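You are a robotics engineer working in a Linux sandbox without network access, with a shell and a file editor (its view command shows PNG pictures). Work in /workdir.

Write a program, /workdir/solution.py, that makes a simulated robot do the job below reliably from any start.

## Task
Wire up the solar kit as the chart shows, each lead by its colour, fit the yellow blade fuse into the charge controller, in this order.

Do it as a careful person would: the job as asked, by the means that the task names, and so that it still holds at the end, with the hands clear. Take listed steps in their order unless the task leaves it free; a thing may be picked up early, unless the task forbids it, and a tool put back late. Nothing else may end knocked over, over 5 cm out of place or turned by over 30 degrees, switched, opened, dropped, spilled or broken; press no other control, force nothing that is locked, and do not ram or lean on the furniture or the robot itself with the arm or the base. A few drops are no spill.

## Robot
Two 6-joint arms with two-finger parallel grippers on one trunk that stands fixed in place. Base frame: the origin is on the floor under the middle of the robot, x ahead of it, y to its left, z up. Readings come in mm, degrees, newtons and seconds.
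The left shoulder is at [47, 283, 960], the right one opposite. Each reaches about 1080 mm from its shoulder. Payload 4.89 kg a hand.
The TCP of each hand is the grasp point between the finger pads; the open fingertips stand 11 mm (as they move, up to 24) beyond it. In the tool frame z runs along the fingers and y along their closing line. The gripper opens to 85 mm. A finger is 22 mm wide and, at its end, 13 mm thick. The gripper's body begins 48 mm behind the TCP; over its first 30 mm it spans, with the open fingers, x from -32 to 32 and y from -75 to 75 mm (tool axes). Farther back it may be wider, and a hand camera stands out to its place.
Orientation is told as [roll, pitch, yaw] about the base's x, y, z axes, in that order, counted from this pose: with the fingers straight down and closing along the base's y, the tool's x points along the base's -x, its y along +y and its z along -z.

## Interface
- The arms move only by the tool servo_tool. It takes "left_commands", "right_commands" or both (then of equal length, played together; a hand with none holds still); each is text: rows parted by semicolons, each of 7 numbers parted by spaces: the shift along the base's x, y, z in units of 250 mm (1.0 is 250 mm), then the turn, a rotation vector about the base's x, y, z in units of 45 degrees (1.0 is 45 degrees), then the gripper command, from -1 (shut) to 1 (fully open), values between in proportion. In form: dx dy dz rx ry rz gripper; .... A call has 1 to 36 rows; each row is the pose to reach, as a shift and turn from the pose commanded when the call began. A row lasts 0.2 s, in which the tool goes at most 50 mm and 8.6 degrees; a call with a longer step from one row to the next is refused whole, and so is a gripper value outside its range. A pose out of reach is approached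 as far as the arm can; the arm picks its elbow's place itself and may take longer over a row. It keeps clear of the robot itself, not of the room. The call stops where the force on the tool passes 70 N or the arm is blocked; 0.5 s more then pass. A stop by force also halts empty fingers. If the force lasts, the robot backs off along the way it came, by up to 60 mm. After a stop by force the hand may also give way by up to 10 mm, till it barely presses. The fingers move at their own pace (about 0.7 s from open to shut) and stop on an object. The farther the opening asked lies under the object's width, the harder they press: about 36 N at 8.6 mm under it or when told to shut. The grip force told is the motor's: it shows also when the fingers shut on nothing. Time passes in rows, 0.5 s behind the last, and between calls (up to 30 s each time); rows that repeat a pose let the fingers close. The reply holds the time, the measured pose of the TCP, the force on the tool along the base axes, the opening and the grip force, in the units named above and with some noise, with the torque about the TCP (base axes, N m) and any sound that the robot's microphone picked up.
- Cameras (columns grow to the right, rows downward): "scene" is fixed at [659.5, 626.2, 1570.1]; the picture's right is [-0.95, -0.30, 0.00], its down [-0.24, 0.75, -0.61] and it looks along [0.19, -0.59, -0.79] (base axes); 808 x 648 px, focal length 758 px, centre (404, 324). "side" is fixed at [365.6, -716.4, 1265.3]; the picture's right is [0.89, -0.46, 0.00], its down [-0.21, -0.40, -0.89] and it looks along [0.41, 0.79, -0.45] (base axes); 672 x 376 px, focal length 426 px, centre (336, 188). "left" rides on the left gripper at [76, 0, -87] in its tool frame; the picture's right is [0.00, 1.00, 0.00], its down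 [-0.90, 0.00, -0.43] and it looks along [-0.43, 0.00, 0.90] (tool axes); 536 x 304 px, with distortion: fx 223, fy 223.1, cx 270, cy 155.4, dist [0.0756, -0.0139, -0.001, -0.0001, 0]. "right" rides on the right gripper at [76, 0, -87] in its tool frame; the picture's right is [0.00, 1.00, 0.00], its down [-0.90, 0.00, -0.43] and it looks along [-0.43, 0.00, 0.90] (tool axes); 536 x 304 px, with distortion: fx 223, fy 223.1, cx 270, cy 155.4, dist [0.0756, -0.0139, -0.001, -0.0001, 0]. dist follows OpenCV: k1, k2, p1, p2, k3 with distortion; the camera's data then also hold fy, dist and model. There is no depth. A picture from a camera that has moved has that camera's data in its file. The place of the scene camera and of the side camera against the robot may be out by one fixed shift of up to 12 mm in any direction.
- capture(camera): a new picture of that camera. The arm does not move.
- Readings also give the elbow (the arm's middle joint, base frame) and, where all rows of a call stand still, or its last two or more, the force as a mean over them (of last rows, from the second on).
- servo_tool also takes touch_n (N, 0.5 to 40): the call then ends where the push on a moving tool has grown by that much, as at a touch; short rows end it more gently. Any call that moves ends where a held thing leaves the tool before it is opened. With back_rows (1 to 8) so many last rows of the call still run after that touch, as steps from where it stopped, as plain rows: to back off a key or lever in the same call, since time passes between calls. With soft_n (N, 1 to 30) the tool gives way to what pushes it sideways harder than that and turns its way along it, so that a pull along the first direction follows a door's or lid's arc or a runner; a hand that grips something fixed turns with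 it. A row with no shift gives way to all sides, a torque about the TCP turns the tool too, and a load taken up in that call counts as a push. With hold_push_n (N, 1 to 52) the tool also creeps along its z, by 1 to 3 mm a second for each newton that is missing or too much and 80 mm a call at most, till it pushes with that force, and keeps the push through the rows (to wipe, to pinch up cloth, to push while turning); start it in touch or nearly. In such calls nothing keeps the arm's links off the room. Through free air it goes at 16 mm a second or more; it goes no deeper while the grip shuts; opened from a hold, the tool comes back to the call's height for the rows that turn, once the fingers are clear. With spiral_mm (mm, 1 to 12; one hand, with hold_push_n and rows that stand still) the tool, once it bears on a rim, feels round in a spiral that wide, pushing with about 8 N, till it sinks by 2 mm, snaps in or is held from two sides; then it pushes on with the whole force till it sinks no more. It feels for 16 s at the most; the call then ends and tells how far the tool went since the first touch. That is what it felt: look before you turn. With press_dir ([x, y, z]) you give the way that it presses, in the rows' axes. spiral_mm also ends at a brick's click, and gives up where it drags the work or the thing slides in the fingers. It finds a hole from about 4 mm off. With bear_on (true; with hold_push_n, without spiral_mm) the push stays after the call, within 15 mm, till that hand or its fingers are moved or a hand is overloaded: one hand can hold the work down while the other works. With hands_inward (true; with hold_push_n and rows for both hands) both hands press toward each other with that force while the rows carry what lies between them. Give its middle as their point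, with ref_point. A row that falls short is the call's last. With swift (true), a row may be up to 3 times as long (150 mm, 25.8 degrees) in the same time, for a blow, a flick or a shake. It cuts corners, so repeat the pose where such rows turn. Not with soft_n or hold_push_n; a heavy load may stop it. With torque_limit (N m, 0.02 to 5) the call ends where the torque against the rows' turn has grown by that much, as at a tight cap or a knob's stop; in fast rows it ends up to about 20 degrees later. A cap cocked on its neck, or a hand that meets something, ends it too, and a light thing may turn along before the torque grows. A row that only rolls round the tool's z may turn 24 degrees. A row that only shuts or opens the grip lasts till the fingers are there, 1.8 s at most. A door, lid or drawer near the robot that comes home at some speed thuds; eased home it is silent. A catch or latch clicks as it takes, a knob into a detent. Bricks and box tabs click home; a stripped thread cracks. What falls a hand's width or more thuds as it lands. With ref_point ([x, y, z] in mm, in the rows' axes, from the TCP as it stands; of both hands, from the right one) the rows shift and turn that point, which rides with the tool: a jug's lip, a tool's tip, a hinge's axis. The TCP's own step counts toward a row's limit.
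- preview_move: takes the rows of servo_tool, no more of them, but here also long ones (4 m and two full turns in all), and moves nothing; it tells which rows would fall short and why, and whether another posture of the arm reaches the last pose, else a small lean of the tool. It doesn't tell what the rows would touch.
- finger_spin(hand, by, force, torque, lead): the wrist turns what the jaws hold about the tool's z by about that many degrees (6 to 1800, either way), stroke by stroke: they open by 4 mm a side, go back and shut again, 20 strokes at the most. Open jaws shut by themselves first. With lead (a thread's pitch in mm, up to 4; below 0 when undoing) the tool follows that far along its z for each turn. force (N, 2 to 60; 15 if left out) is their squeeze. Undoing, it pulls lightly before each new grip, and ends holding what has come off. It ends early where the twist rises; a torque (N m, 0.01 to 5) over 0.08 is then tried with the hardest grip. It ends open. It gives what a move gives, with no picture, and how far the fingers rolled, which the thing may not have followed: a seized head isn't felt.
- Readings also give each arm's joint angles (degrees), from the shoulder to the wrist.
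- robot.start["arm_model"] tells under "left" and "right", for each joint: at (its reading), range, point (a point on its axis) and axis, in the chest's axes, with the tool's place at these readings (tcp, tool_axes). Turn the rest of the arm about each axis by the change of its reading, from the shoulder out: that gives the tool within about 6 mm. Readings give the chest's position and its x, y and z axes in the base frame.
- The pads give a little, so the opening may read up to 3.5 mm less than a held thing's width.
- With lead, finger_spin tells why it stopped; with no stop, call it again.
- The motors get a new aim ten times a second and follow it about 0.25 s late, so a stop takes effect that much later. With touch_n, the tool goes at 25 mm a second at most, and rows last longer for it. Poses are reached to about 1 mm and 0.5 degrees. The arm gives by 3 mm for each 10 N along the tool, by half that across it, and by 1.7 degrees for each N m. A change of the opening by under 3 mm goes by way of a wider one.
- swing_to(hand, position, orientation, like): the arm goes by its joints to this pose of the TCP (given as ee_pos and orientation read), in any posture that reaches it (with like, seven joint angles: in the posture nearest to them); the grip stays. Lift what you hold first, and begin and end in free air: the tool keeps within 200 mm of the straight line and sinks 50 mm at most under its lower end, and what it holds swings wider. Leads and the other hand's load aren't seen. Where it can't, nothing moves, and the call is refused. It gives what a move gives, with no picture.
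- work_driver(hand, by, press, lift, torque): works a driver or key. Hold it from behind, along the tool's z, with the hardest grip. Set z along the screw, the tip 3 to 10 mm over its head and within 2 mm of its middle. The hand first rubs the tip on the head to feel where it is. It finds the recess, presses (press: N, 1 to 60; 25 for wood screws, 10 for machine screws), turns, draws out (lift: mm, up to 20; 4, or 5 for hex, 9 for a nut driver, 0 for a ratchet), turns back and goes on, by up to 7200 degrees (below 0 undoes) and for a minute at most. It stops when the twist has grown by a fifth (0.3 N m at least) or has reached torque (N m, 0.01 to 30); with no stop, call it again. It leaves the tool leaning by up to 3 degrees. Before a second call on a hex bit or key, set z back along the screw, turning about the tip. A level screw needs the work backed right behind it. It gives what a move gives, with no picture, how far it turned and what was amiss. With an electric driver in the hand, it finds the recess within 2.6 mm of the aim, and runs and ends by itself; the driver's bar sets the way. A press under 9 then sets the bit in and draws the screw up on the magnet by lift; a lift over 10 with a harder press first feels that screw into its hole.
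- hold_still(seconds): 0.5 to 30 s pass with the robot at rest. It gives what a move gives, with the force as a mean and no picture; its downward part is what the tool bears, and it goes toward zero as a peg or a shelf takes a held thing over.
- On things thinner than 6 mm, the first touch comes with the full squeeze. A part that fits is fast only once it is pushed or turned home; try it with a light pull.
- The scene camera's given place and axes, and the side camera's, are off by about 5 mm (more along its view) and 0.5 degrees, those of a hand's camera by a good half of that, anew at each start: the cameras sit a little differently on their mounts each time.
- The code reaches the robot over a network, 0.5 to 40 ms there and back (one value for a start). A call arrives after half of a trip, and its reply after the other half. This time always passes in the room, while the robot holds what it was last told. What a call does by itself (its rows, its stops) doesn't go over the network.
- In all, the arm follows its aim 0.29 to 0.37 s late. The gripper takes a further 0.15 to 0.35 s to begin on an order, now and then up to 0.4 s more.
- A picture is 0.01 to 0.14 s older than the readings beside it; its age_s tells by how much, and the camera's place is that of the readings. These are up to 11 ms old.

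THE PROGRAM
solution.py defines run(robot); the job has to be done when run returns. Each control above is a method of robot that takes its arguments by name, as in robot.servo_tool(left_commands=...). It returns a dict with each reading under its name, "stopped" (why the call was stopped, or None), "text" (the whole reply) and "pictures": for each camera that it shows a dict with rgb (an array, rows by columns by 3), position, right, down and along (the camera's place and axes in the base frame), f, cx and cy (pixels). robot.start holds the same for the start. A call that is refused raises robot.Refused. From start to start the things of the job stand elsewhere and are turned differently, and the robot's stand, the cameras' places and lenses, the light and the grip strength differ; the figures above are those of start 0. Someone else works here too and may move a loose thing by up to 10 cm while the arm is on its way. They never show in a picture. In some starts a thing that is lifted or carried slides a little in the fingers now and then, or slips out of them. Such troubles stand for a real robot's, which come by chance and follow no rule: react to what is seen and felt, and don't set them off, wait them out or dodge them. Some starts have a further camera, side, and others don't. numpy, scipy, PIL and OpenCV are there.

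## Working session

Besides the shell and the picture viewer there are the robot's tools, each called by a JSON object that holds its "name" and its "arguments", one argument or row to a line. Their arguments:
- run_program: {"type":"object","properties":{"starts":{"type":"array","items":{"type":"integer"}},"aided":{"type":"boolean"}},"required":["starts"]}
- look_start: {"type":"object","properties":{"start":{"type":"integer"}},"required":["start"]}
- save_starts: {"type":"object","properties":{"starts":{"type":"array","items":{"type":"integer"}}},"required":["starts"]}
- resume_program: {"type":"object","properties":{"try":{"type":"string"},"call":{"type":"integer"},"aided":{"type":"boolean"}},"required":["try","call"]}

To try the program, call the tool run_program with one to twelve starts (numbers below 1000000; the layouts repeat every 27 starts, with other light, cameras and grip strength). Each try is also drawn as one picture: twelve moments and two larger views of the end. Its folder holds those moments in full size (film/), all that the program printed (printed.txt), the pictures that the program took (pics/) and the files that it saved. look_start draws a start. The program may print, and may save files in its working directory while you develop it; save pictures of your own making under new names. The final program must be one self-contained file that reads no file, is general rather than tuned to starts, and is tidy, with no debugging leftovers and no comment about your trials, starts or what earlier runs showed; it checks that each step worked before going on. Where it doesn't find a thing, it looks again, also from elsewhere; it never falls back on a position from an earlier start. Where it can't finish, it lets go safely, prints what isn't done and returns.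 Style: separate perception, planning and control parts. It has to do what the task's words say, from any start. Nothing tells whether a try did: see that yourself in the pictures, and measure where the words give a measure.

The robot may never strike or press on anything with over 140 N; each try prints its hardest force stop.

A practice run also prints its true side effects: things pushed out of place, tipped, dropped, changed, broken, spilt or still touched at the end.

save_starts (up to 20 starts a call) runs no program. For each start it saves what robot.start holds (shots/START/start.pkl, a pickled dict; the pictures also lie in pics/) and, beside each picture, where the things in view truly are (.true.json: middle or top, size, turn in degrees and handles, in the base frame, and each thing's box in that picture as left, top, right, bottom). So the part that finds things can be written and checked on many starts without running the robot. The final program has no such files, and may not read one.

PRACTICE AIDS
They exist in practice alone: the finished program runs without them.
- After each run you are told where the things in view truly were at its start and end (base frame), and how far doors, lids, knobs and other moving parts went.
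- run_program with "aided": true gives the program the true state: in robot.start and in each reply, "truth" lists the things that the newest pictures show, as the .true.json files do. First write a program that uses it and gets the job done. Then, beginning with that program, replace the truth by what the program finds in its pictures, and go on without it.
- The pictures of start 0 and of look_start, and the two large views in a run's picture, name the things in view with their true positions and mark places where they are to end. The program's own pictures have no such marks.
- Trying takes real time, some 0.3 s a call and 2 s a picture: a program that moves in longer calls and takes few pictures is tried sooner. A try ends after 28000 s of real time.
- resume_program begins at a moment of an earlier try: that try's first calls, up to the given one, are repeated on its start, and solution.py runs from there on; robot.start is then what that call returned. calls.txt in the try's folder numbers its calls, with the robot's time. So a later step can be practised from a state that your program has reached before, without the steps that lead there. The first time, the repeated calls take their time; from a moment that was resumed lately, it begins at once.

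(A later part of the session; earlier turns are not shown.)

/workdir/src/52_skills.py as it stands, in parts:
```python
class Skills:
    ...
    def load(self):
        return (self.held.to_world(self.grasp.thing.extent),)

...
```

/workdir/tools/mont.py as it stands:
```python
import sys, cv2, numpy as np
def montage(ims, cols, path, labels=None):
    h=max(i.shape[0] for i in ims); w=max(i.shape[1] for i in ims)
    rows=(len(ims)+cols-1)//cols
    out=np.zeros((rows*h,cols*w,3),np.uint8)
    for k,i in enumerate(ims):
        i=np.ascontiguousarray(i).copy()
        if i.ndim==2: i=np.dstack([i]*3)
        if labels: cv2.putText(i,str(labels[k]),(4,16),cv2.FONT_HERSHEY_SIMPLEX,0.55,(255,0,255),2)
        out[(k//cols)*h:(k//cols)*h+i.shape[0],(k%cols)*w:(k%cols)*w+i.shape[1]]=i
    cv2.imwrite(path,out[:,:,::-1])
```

```bash
cd /workdir && cat src/60_job* tools/dev.py tools/build.py tools/off.py tools/tr.py tools/pics.py
```

```text
# ======================================================================================
# The job
# ======================================================================================

class Survey:
    """Finds the fixed parts, reads the chart and calibrates the hand cameras."""

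    # (distance, heading, tilt, roll) of the looks at the controller's sockets
    CALIBRATION_LOOKS = ((190, 0, 38, 0), (200, 35, 30, 0), (200, 0, 20, 22), (200, 0, 20, -22), (200, -35, 30, 0))

    def __init__(self, arms):
        self.arms, self.space = arms, arms.space
        self.overviews = []

    def find_kit(self):
        frame = self._find_controller()
        kit = Kit(frame)
        self._find_devices(kit)
        self.space.update(kit)
        views = [view for hand in HANDS for look in self.CALIBRATION_LOOKS
                 for view in self.arms.view(hand, frame.to_world((0, 0, SOCKET_HEIGHT)), *look)]
        kit.frame = calibrate(views, frame)
        kit.sockets.update({("controller", port): mouth for port, mouth in zip(PORTS, port_mouths(kit.frame))})
        self._locate_sockets(kit)
        self.space.update(kit)
        return kit

    def _overview(self, ahead, spread):
        """One look with each hand, from high up."""
        goals = {hand: self.space.viewpoint(hand, vec(ahead, side * spread, BENCH_HEIGHT + 20), 420, 0, 25)
                 for hand, side in zip(HANDS, (1, -1))}
        self.arms.travel(goals, rest=3)
        views = [self.arms.look(hand) for hand in HANDS]
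        self.overviews += views
        return views

    def _find_controller(self):
        for ahead, spread in ((880, 220), (880, 420), (960, 180), (760, 250)):
            for holder in filter(lambda found: found is not None, map(find_holder, self._overview(ahead, spread))):
                guess = level_pose(holder - HOLDER_TOP + 8 * UP, 0.0)
                for distance, tilt in ((200, 40), (270, 32)):
                    for view in self.arms.view(None, guess.to_world((0, 0, SOCKET_HEIGHT)), distance, 0, tilt):
                        frame = find_controller(view, guess)
                        if frame is not None:
                            return frame
        raise Setback("the charge controller was not found")

    def _find_devices(self, kit):
        for offset in (None, 300, -300, 480, -480):
            if offset is not None:
                self.overviews += self.arms.view(None, kit.frame.to_world((0, offset, 20)), 340, 0, 35)
            places = find_devices(self.overviews, kit.frame)
            if places is not None:
                kit.sockets.update({(device, device): place for device, place in places.items()})
                return
        raise Setback("not all four devices were found")

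    def _locate_sockets(self, kit):
        views = []
        for device in sorted(PORTS, key=lambda name: kit.sockets[name, name][1]):
            guess, mouth = kit.sockets[device, device], None
            guess = kit.frame.to_world((0, kit.frame.to_local(guess)[1], SOCKET_HEIGHT))
            for distance, heading, tilt in ((160, 0, 40), (160, 25, 35), (160, -25, 35), (130, 0, 48), (200, 0, 25)):
                views += self.arms.view(None, guess, distance, heading, tilt)
                mouth = locate_socket([view for view in views if np.linalg.norm(view.pose.p - guess) < 270], kit.frame, guess)
                if mouth is not None:
                    break
            if mouth is None:
                raise Setback(f"the {device}'s socket was not found")
            kit.sockets[device, device] = mouth

    def read_wiring(self, kit):
        """The lead colour for each port."""
        for offset, distance, heading, tilt in ((0, 400, 0, 55), (80, 380, 10, 48), (-80, 380, -10, 48), (0, 480, 0, 42)):
            for view in self.arms.view(None, kit.frame.to_world((280, offset, 125)), distance, heading, tilt):
                wiring = read_chart(view, kit.frame)
                trace("chart", wiring)  #DEV
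                wiring = wiring or dict(zip(PORTS, COLOURS))  #DEV
                if wiring is not None:
                    return wiring
        raise Setback("the chart could not be read")


class Bench:
    """Keeps track of the loose things, and looks for them where they are not as last seen."""

    def __init__(self, arms, kit):
        self.arms, self.kit = arms, kit
        self.things = []

    def take_stock(self):
        frame = self.kit.frame
        views = [view for y in (220, -220) for view in self.arms.view(None, frame.to_world((-180, y, 0)), 310, 0, -6)]
        self.kit.table_front = find_table_front(views, frame) or self.kit.table_front
        found = [thing for view in views for thing in find_things(view, self.kit, (*COLOURS, "wood"), frame.to_world((-100, 0, 0)), (460, 1100))]
        self.things = distinct(found, 14.0)

    def known(self, kind, colour):
        return [thing for thing in self.things if (thing.kind, thing.colour) == (kind, colour)]

    def note(self, old, place):
        """The thing has been moved to the place, or has left the table if there is none."""
        self.things = [thing for thing in self.things
                       if thing.name != old.name or np.linalg.norm(thing.pose.p - old.pose.p) > 15]
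        if place is not None:
            self.things.append(replace(old, pose=place))

    def _search_spots(self, kind, colour):
        frame = self.kit.frame
        known = [thing.pose.p for thing in self.known(kind, colour)]
        if len(known) == 2 and np.linalg.norm(known[0] - known[1]) < 120:
            known = [np.mean(known, axis=0)]
        grid = [frame.to_world((x, y, 0)) for x in (-60, -220) for y in (0, 260, -260)]
        grid.sort(key=lambda spot: np.linalg.norm(spot - (known or [frame.p])[0]))
        edges = sorted(y + side * DEVICE_BOXES[device][0][1][1] for (device, _), mouth in self.kit.sockets.items()
                       for y in [0.0 if device == "controller" else frame.to_local(mouth)[1]] for side in (-1, 1))
        gaps = sorted({round((a + b) / 2) for a, b in itertools.pairwise(edges) if 20 < b - a < 75}, key=abs)
        return ([(spot, 215) for spot in known] + [(spot, 290) for spot in grid]
                + [(frame.to_world((50, y, 0)), 280) for y in gaps]
                + [(frame.to_world((-150, y, 0)), 320) for y in (500, -500)])

    def find(self, kind, colour, count=1):
        """Fresh sightings of up to count such things."""
        found = []
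        for spot, distance in self._search_spots(kind, colour):
            for view in self.arms.view(None, spot, distance):
                found = distinct(found + self._sight(view, kind, colour, spot), 14.0)
            if len(found) >= count:
                break
        self.things = [thing for thing in self.things if (thing.kind, thing.colour) != (kind, colour)] + found[:count]
        if not found:
            raise Setback(f"no {colour} {kind} was found")
        return found[:count]

    def close_view(self, thing):
        """The thing as seen from right above it, looking again if it was seen from afar."""
        if thing.trust > 0.9:
            return thing
        for view in self.arms.view(None, thing.pose.p, 215):
            for fresh in self._sight(view, thing.kind, thing.colour, thing.pose.p):
                if np.linalg.norm(fresh.pose.p - thing.pose.p) < 20:
                    return max(fresh, thing, key=merit)
        return thing

    def _sight(self, view, kind, colour, spot):
        things = find_things(view, self.kit, (colour,), vec(*spot[:2], self.kit.table), (400, 560))
        if kind == "fuse":
            things += find_on_controller(view, self.kit)
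        trace("sight", [(t.name, t.pose.p, round(t.pose.heading), round(t.match, 2), round(t.trust, 2)) for t in things])  #DEV
        return [thing for thing in things if thing.kind == kind]


class Job:
    TRIES = 7          # for each plug, and for the fuse

    def __init__(self, robot):
        self.arms = Arms(robot, Space(robot.start))
        self.kit = self.wiring = self.bench = self.planner = self.skills = self.rest_home = None
        self.fuse_fitted = False
        JOB[:] = [self]  #DEV

    def prepare(self):
        self.arms.width = dict.fromkeys(HANDS, 28.0)
        survey = Survey(self.arms)
        self.kit = survey.find_kit()
        trace("frame", self.kit.frame.p, "%.2f" % self.kit.frame.heading, {k[0][:3]: v for k, v in self.kit.sockets.items() if k[0] != "controller"}, [(c.mount.p, to_rotvec(c.mount.R)) for c in self.arms.cameras.values()])  #DEV
        self.wiring = survey.read_wiring(self.kit)
        self.planner = Planner(self.arms.space, self.kit)
        self.skills = Skills(self.arms, self.planner)
        self.bench = Bench(self.arms, self.kit)
        self.bench.take_stock()
        trace("stock", self.kit.table_front, [(t.name, t.pose.p, round(t.pose.heading), round(t.match, 2)) for t in self.bench.things])  #DEV
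        self.rest_home = next((rest.pose for rest in self.bench.known("rest", "wood")), None)

    def handle(self, find, plan_for, finish, done=lambda thing: False):
        """Find a thing and bring it step by step to its goal, looking anew after each step or setback."""
        shunned = set()
        for _ in range(self.TRIES):
            thing = plan = None
            try:
                thing = self.bench.close_view(find())
                if done(thing):
                    return True
                clutter = Clutter(thing.view, self.kit, thing)
                plan = plan_for(thing, clutter, shunned)
                trace("plan", thing.name, plan and ("%.0f" % plan.cost, plan.grasp.hand, tuple(round(v, 1) for v in plan.grasp.style), plan.place and (plan.place.p, round(plan.place.heading))))  #DEV
                if plan is None:
                    self._draw_out(thing, clutter)
                    continue
                self.skills.pick(self.skills.close_in(plan.grasp, thing.view))
                if plan.place is None:
                    finish()
                    self.bench.note(thing, None)
                    return True
                self.skills.set_down(plan.place)
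                self.bench.note(thing, plan.place)
                shunned.clear()
            except Setback as setback:
                print(f"Setback: {setback}")
                trace("SETBACK", setback)  #DEV
                if thing is None:
                    return False
                if plan is not None:
                    shunned.add((plan.grasp.hand, plan.grasp.style))
                self._recover(thing)
            finally:
                self.arms.space.update(self.kit)
        return False

    def _draw_out(self, thing, clutter):
        way = self.planner.dragging(thing, clutter)
        if way is None:
            raise Setback(f"the {thing.name} is out of the hands' reach")
        self.skills.drag(*way)
        self.bench.note(thing, thing.pose.shifted(way[2]))

    def _recover(self, thing):
        """After a setback, put down what is still in the hand and note where it should be looked for."""
        skills = self.skills
        if skills.grasp is None:
            return
        hand = skills.grasp.hand
        now = self.arms.pose(hand) @ skills.held
        place = self.planner.resting_place(thing, now)
        try:
            if skills.holding():
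                skills.set_down(place)
            else:
                place = level_pose(vec(*now.p[:2], place.p[2]), now.heading)
        except Setback as setback:
            print(f"Setback: {setback}")
        if skills.grasp is not None:
            skills.grasp = None
            self.arms.grip(hand, 28.0 if thing.kind == "plug" else 60.0)
        self.bench.note(thing, place)

    def stow_fuse(self):
        """Lay the fuse on the controller, where no lead can cover it or sweep it away."""
        return self.handle(lambda: self.bench.find("fuse", "yellow")[0],
                           lambda fuse, clutter, shunned: self.planner.for_fuse(fuse, clutter, shunned, fit=False),
                           None, lambda fuse: fuse.underside > self.kit.table + CASE_HEIGHT / 2)

    def open_sockets(self, port):
        return [socket for socket in ((port, port), ("controller", port)) if socket not in self.kit.seated]

    def connect(self, port):
        """Plug in what is still loose of the port's lead, the device's end first."""
        colour = self.wiring[port]
        for socket in self.open_sockets(port):
            loose = len(self.open_sockets(port))
            if not self.handle(lambda: outer_plug(self.bench.find("plug", colour, loose), self.kit),
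                               lambda plug, clutter, shunned: self.planner.for_plug(plug, socket, clutter, shunned),
                               lambda: self.skills.plug_in(socket)):
                return

    def wire(self):
        def depth(port):
            plugs = self.bench.known("plug", self.wiring[port])
            return -max((self.kit.frame.to_local(plug.pose.p)[0] for plug in plugs), default=0.0)

        order = sorted(PORTS, key=depth)
        order = ["fan", "battery", "panel", "lamp"]  #DEV
        for _ in range(2):
            for port in order:
                self.connect(port)

    def fit_fuse(self):
        self.fuse_fitted = self.handle(
            lambda: self.bench.find("fuse", "yellow")[0],
            lambda fuse, clutter, shunned: self.planner.for_fuse(fuse, clutter, shunned, fit=True), self.skills.fit_fuse)

    def withdraw(self):
        self.arms.travel({hand: self.arms.space.parking(hand) for hand in HANDS})


def run(robot):
    job = Job(robot)
    try:
        job.prepare()
        job.stow_fuse()
        job.wire()
        job.fit_fuse()
        for y in (200, -200): job.arms.view(None, job.kit.frame.to_world((-100, y, 0)), 330, 0, 0)  #DEV
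    except Setback as setback:
        print(f"Given up: {setback}")
    job.withdraw()
    print("seated", len(job.kit.seated), "fuse", job.fuse_fitted)


# ---- development hooks (never part of the final file) ----
import pickle, time, traceback
np.set_printoptions(precision=1, suppress=True, linewidth=200)
class Spy:
    def __init__(s, robot):
        s.r = robot; s.start = robot.start; s.Refused = robot.Refused; s.last = robot.start; s.snaps = []; s.n = 0
        s.f = open('trace.txt', 'w'); s.truth = {}; s.see(robot.start)
    def see(s, r):
        got = {}
        for t in r.get('truth') or []: got.setdefault(t['name'], []).append(t)
        s.truth.update(got)
    def where(s):
        return '>'.join(f.name for f in traceback.extract_stack()[:-2] if f.filename == __file__ and not f.name.startswith('<') and f.name not in ('run', '_run', '_call', 'follow', 'look', 'wire', 'handle', 'connect', 'prepare', 'work_at', 'hold'))[-50:]
    def log(s, *a): print(*a, file=s.f, flush=True)
    def servo_tool(s, **kw):
        s.n += 1; r = s.last = s.r.servo_tool(**kw); s.see(r)
        ex = {k: v for k, v in r.items() if not k.startswith(('left_', 'right_', 'chest')) and k not in ('pictures', 'text', 'arm_model', 'truth', 'clock') and 'joints allow' not in k and v}
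        for h in HANDS:
            if h + '_commands' in kw:
                s.log('#%d t%.1f' % (s.n, r['clock']), s.where(), h[0].upper(), r[h + '_ee_pos'], [round(v) for v in r[h + '_orientation']], 'F', r[h + '_ft_force'], 'o', r[h + '_opening'], 'g%.0f' % r[h + '_grasp_force'], ex or '')
        return r
    def capture(s, camera):
        s.n += 1; r = s.r.capture(camera=camera); s.see(r)
        pic = dict(r['pictures'][camera]); pic.update(name=s.where(), cam=camera, truth=r.get('truth'), n=s.n)
        pic['state'] = {k: v for k, v in s.last.items() if k not in ('pictures', 'text', 'arm_model', 'truth')}
        if JOB and getattr(JOB[0], 'kit', None) is not None: pic['kit'] = (JOB[0].kit.frame.p, JOB[0].kit.frame.R, dict(JOB[0].kit.sockets), dict(JOB[0].kit.seated), JOB[0].kit.table_front)
        if JOB and camera in JOB[0].arms.cameras: c = JOB[0].arms.cameras[camera]; pic['mount'] = (c.mount.p, c.mount.R); pic['tint'] = c.table_tint
        s.snaps.append(pic); s.log('#%d pic %d' % (s.n, len(s.snaps) - 1), camera, pic['name'])
        return r
    def save(s): pickle.dump(s.snaps, open('snaps.pkl', 'wb'))
JOB = []; SPY = []
def trace(*a): SPY[0].log('   ', *a)
_run = run
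def run(robot):
    SPY[:] = [Spy(robot)]; t0 = time.time()
    try: _run(SPY[0])
    except Exception: SPY[0].log(traceback.format_exc()); print('CRASH', traceback.format_exc().splitlines()[-1])
    finally: SPY[0].save(); print('real %.0f s, sim %.0f s, %d pics' % (time.time() - t0, SPY[0].last['clock'], len(SPY[0].snaps)))
"""build.py [final | dev | exp/file.py]"""
import glob, sys, re
mode = sys.argv[1] if len(sys.argv) > 1 else 'dev'
text = ''.join(open(f).read() for f in sorted(glob.glob('/workdir/src/*.py')))
if mode == 'final':
    text = ''.join(l for l in text.splitlines(True) if '#DEV' not in l)
else:
    if mode != 'dev': text += '\n\n' + open(mode).read()
    text += open('/workdir/tools/dev.py').read()
compile(text, 'solution.py', 'exec')
open('/workdir/solution.py', 'w').write(text)
print(len(text.splitlines()), 'lines')
"""offline helpers: load the src parts as one namespace"""
import glob, pickle, sys, time
sys.path.insert(0,'/workdir/tools')
from mont import montage
for _f in sorted(glob.glob('/workdir/src/*.py')): exec(compile(open(_f).read(),_f,'exec'))
def mkview(p,cams):
    h=p['cam']; st=p['state']
    if h not in cams: cams[h]=Camera(p)
    v=View(cams[h],p,Pose(vec(*st[h+'_ee_pos']),turn('xyz',st[h+'_orientation'])@FINGERS_DOWN),st[h+'_opening'])
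    v.rgb=p['rgb']; v.name=p.get('name'); return v
def draw(v,things=(),s=1.5,im=None):
    im=cv2.resize(v.rgb if im is None else im,None,fx=s,fy=s,interpolation=cv2.INTER_CUBIC)
    for t in things:
        for hull in SHAPES[t.kind]+(BLADES if t.kind=='fuse' else []):
            uv=v.project(t.pose.to_world(hull))
            if uv.min()<-999: continue
            cv2.polylines(im,[cv2.convexHull(((uv+.5)*s-.5).round().astype('i4'))],True,(0,255,0),1)
        u=(v.project(t.pose.p)*s).astype(int); cv2.putText(im,'%s%.2f'%(t.kind[0],t.match),(int(u[0])+10,int(u[1])-12),0,0.4,(0,0,0),1)
    return im
def trace(*a): print(*a)
JOB=[]
np.set_printoptions(precision=1,suppress=True,linewidth=190)
class Run:
    """views of a run, with the final calibration"""
    def __init__(s,name):
        s.dir=sorted(glob.glob(f'/workdir/runs/{name}'))[-1]; s.L=pickle.load(open(s.dir+'/snaps.pkl','rb')); s.cams={}
        for p in s.L:
            if p['cam'] not in s.cams: s.cams[p['cam']]=Camera(p)
            c=s.cams[p['cam']]
            if 'mount' in p: c.mount=Pose(*p['mount']); c.table_tint=p['tint']
        s.start=int(s.dir.split('start')[-1])
    def view(s,i): return mkview(s.L[i],s.cams)
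    def kit(s,i=-1):
        k=next(p['kit'] for p in s.L[i:] if 'kit' in p); return Kit(Pose(k[0],k[1]),dict(k[2]),dict(k[3]),k[4])
    def named(s,n): return [i for i,p in enumerate(s.L) if n in p['name']]
    def truth(s,i,n): return [np.array(t['centre']) for t in s.L[i]['truth'] or [] if n in t['name']]
    def space(s,i=-1):
        sp=Space(pickle.load(open('/workdir/shots/0/start.pkl','rb'))); sp.update(s.kit(i)); return sp
def boxes(v,kit,s=1.5,bx=None):
    im=cv2.resize(v.rgb,None,fx=s,fy=s,interpolation=cv2.INTER_CUBIC)
    for lo,hi in (kit.device_boxes() if bx is None else bx):
        if hi[1]-lo[1]>1000: continue
        C=box_corners(lo,hi)
        for i,j in itertools.combinations(range(8),2):
            if bin(i^j).count('1')==1:
                uv=v.project(kit.frame.to_world(np.linspace(C[i],C[j],8)))
                if uv.min()>-999: cv2.polylines(im,[(((uv+.5)*s-.5)*16).round().astype('i4')],False,(255,0,255),1,cv2.LINE_AA,4)
    return im
"""tr.py RUN [from] [to] [all]: compact trace"""
import sys,re,glob
f=sorted(glob.glob(f'/workdir/runs/{sys.argv[1]}/trace.txt'))[-1]
a=int(sys.argv[2]) if len(sys.argv)>2 else 0; b=int(sys.argv[3]) if len(sys.argv)>3 else 9999; al=len(sys.argv)>4
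n=0; pic=None; t=0
for l in open(f):
    m=re.match(r'#(\d+) (pic (\d+)|t([\d.]+))',l)
    if m:
        n=int(m[1]); pic=m[3] or pic; t=m[4] or t
    if not a<=n<=b: continue
    l=re.sub(r'np\.float64|array|[()\'\n]','',l); l=re.sub(r'\s+',' ',l).replace('[ ','[').replace(' ]',']').replace('; the commanded pose is now the measured one','')
    if m and (al or 'stopped' in l and 'as was asked' not in l and 'press' not in l): print(re.sub(r'{stopped: .?stopped in row \d+ \w+ hand:','!',l)[:190])
    elif not m and l.strip()!='sight []': print(f'{n}/p{pic}',l.strip()[:200])
"""pics.py RUN i j k ... [c=cols] [s=scale]: montage of saved hand pictures (turned upright)"""
import sys,pickle,glob,cv2
sys.path.insert(0,'/workdir/tools')
from mont import montage
a=sys.argv[1:]; L=pickle.load(open(sorted(glob.glob(f'/workdir/runs/{a[0]}/snaps.pkl'))[-1],'rb'))
o=dict(x.split('=') for x in a[1:] if '=' in x); I=[]
for x in a[1:]:
    if '=' in x: continue
    I+= list(range(int(x.split('-')[0]),int(x.split('-')[1])+1)) if '-' in x else [int(x)]
s=float(o.get('s',1))
montage([cv2.resize(L[i]['rgb'][::-1,::-1],None,fx=s,fy=s,interpolation=cv2.INTER_AREA if s<1 else cv2.INTER_CUBIC) for i in I],int(o.get('c',3)),'/workdir/tmp/a.png',['%d %s %s'%(i,L[i]['cam'][0],L[i]['name'].split('>')[-1]) for i in I])
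```

View /workdir/start0/pics/000_scene.png

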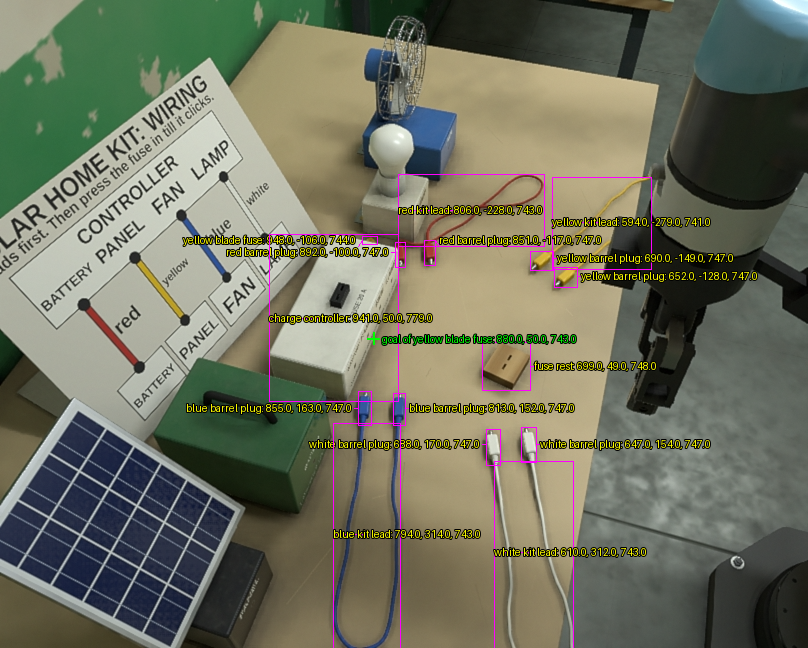

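```bash
cd /workdir && cat tmp/cr.py; cat tmp/ev.py; ls runs; ls tmp | head -80; python3 - <<'E'
import json
t=json.load(open('shots/0/pics/000_scene.true.json')) if False else None
E
ls shots/0 shots/0/pics
```

```text
exec(open('tools/off.py').read())
for s in (5,17,13,15):
    r=Run(f'008_start{s}')
    for i in r.named('stock'):
        v=r.view(i); kit=r.kit(i+2); kit.seated={}
        t=time.time(); a=crossings(v,kit,v.pose.p+(30,0,0)); print(s,i,{k:n for k,n in a.items() if n},'%.1f'%(time.time()-t))
for s in (0,2,7,8,12,16,19,20,21,25):
    L=pickle.load(open(f'runs/005_start{s}/snaps.pkl','rb')); cams={}
    y0=pickle.load(open('tmp/lay.pkl','rb'))[s][0]
    kit=Kit(level_pose((880,y0,740),0),{(d,d):vec(880,y0+o,775.5) for d,o in zip(PORTS,(215,385,-375,-220))},{},-308)
    for i,p in enumerate(L):
        v=mkview(p,cams) if i<2 or p['name'] in('table','mid') else None
        if p['name'] in ('table',):
            a=crossings(v,kit,v.pose.p+(30,0,0)); print(s,i,p['name'],v.pose.p,{k:n for k,n in a.items() if n})
exec(open('tools/off.py').read())
# recall of plugs in top views
import collections
from multiprocessing import Pool
def job(a):
    name,step=a; r=Run(name); out=[]; last=None
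    for i,p in enumerate(r.L):
        if 'kit' not in p or not ('find>view' in p['name'] or 'close_view' in p['name'] or 'stock' in p['name']) or not p['truth']: continue
        if i%step: continue
        v=r.view(i); kit=r.kit(i)
        for c in COLOURS:
            T=[t for t in r.truth(i,c+' barrel') if t[2]<765]
            def vis(t):
                u=v.project(t); return 15<u[0]<520 and 15<u[1]<290 and not v.fingers[int(u[1])-12:int(u[1])+12,int(u[0])-12:int(u[0])+12].any() and np.linalg.norm(t-v.pose.p)<330
            t0=time.time(); F=find_things(v,kit,c,vec(*v.pose.p[:2],740)+(50,0,0),(460,700),fuse_too=(c=='yellow' and i<25)); dt=time.time()-t0
            for t in T:
                if not vis(t): continue
                d=[np.linalg.norm(f.pose.p[:2]-on_level(v.pose.p,t,747)[:2]) for f in F if f.kind=='plug']
                out.append((name,i,c,'hit' if d and min(d)<4.5 else 'miss',t,min(d) if d else 99,dt))
            for f in F:
                if f.kind=='plug' and min([np.linalg.norm(f.pose.p[:2]-on_level(v.pose.p,t,747)[:2]) for t in T]+[99])>9: out.append((name,i,c,'false',f.pose.p,f.match,f.trust))
    return out
if __name__=='__main__':
    R=sum(Pool(2).map(job,[(n,int(sys.argv[1])) for n in sys.argv[2:]],1),[])
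    pickle.dump(R,open('tmp/ev.pkl','wb'))
    print(collections.Counter((o[2],o[3]) for o in R)); print('mean err',np.mean([o[5] for o in R if o[3]=='hit']),'t',np.mean([o[6] for o in R if o[3]=='hit']))
    for kind in ('miss','false'): print(kind,' '.join('%s/%d%s%s'%(o[0][9:],o[1],o[2][0],'(%.2f,%.1f)'%o[5:7] if kind=='false' else '') for o in R if o[3]==kind))
003_start1
004_start1
005_start0
005_start12
005_start16
005_start19
005_start2
005_start20
005_start21
005_start25
005_start7
005_start8
006_start0
007_start13
007_start15
007_start17
007_start5
008_start13
008_start15
008_start17
008_start5
a.png
b.png
ba.py
col.py
cr.py
ev.pkl
ev.py
ev2.py
h.py
h2.py
k.py
k2.py
k3.py
k4.py
lay.pkl
lay.py
lay2.py
m.py
o1.png
o2.png
pf.py
sc0.png
sc1.png
sc2.png
sc3.png
sc4.png
t.py
t1.py
shots/0:
pics
start.pkl

shots/0/pics:
000_left.json
000_left.png
000_left.true.json
000_right.json
000_right.png
000_right.true.json
000_scene.json
000_scene.png
000_scene.true.json
000_side.json
000_side.png
000_side.true.json
```

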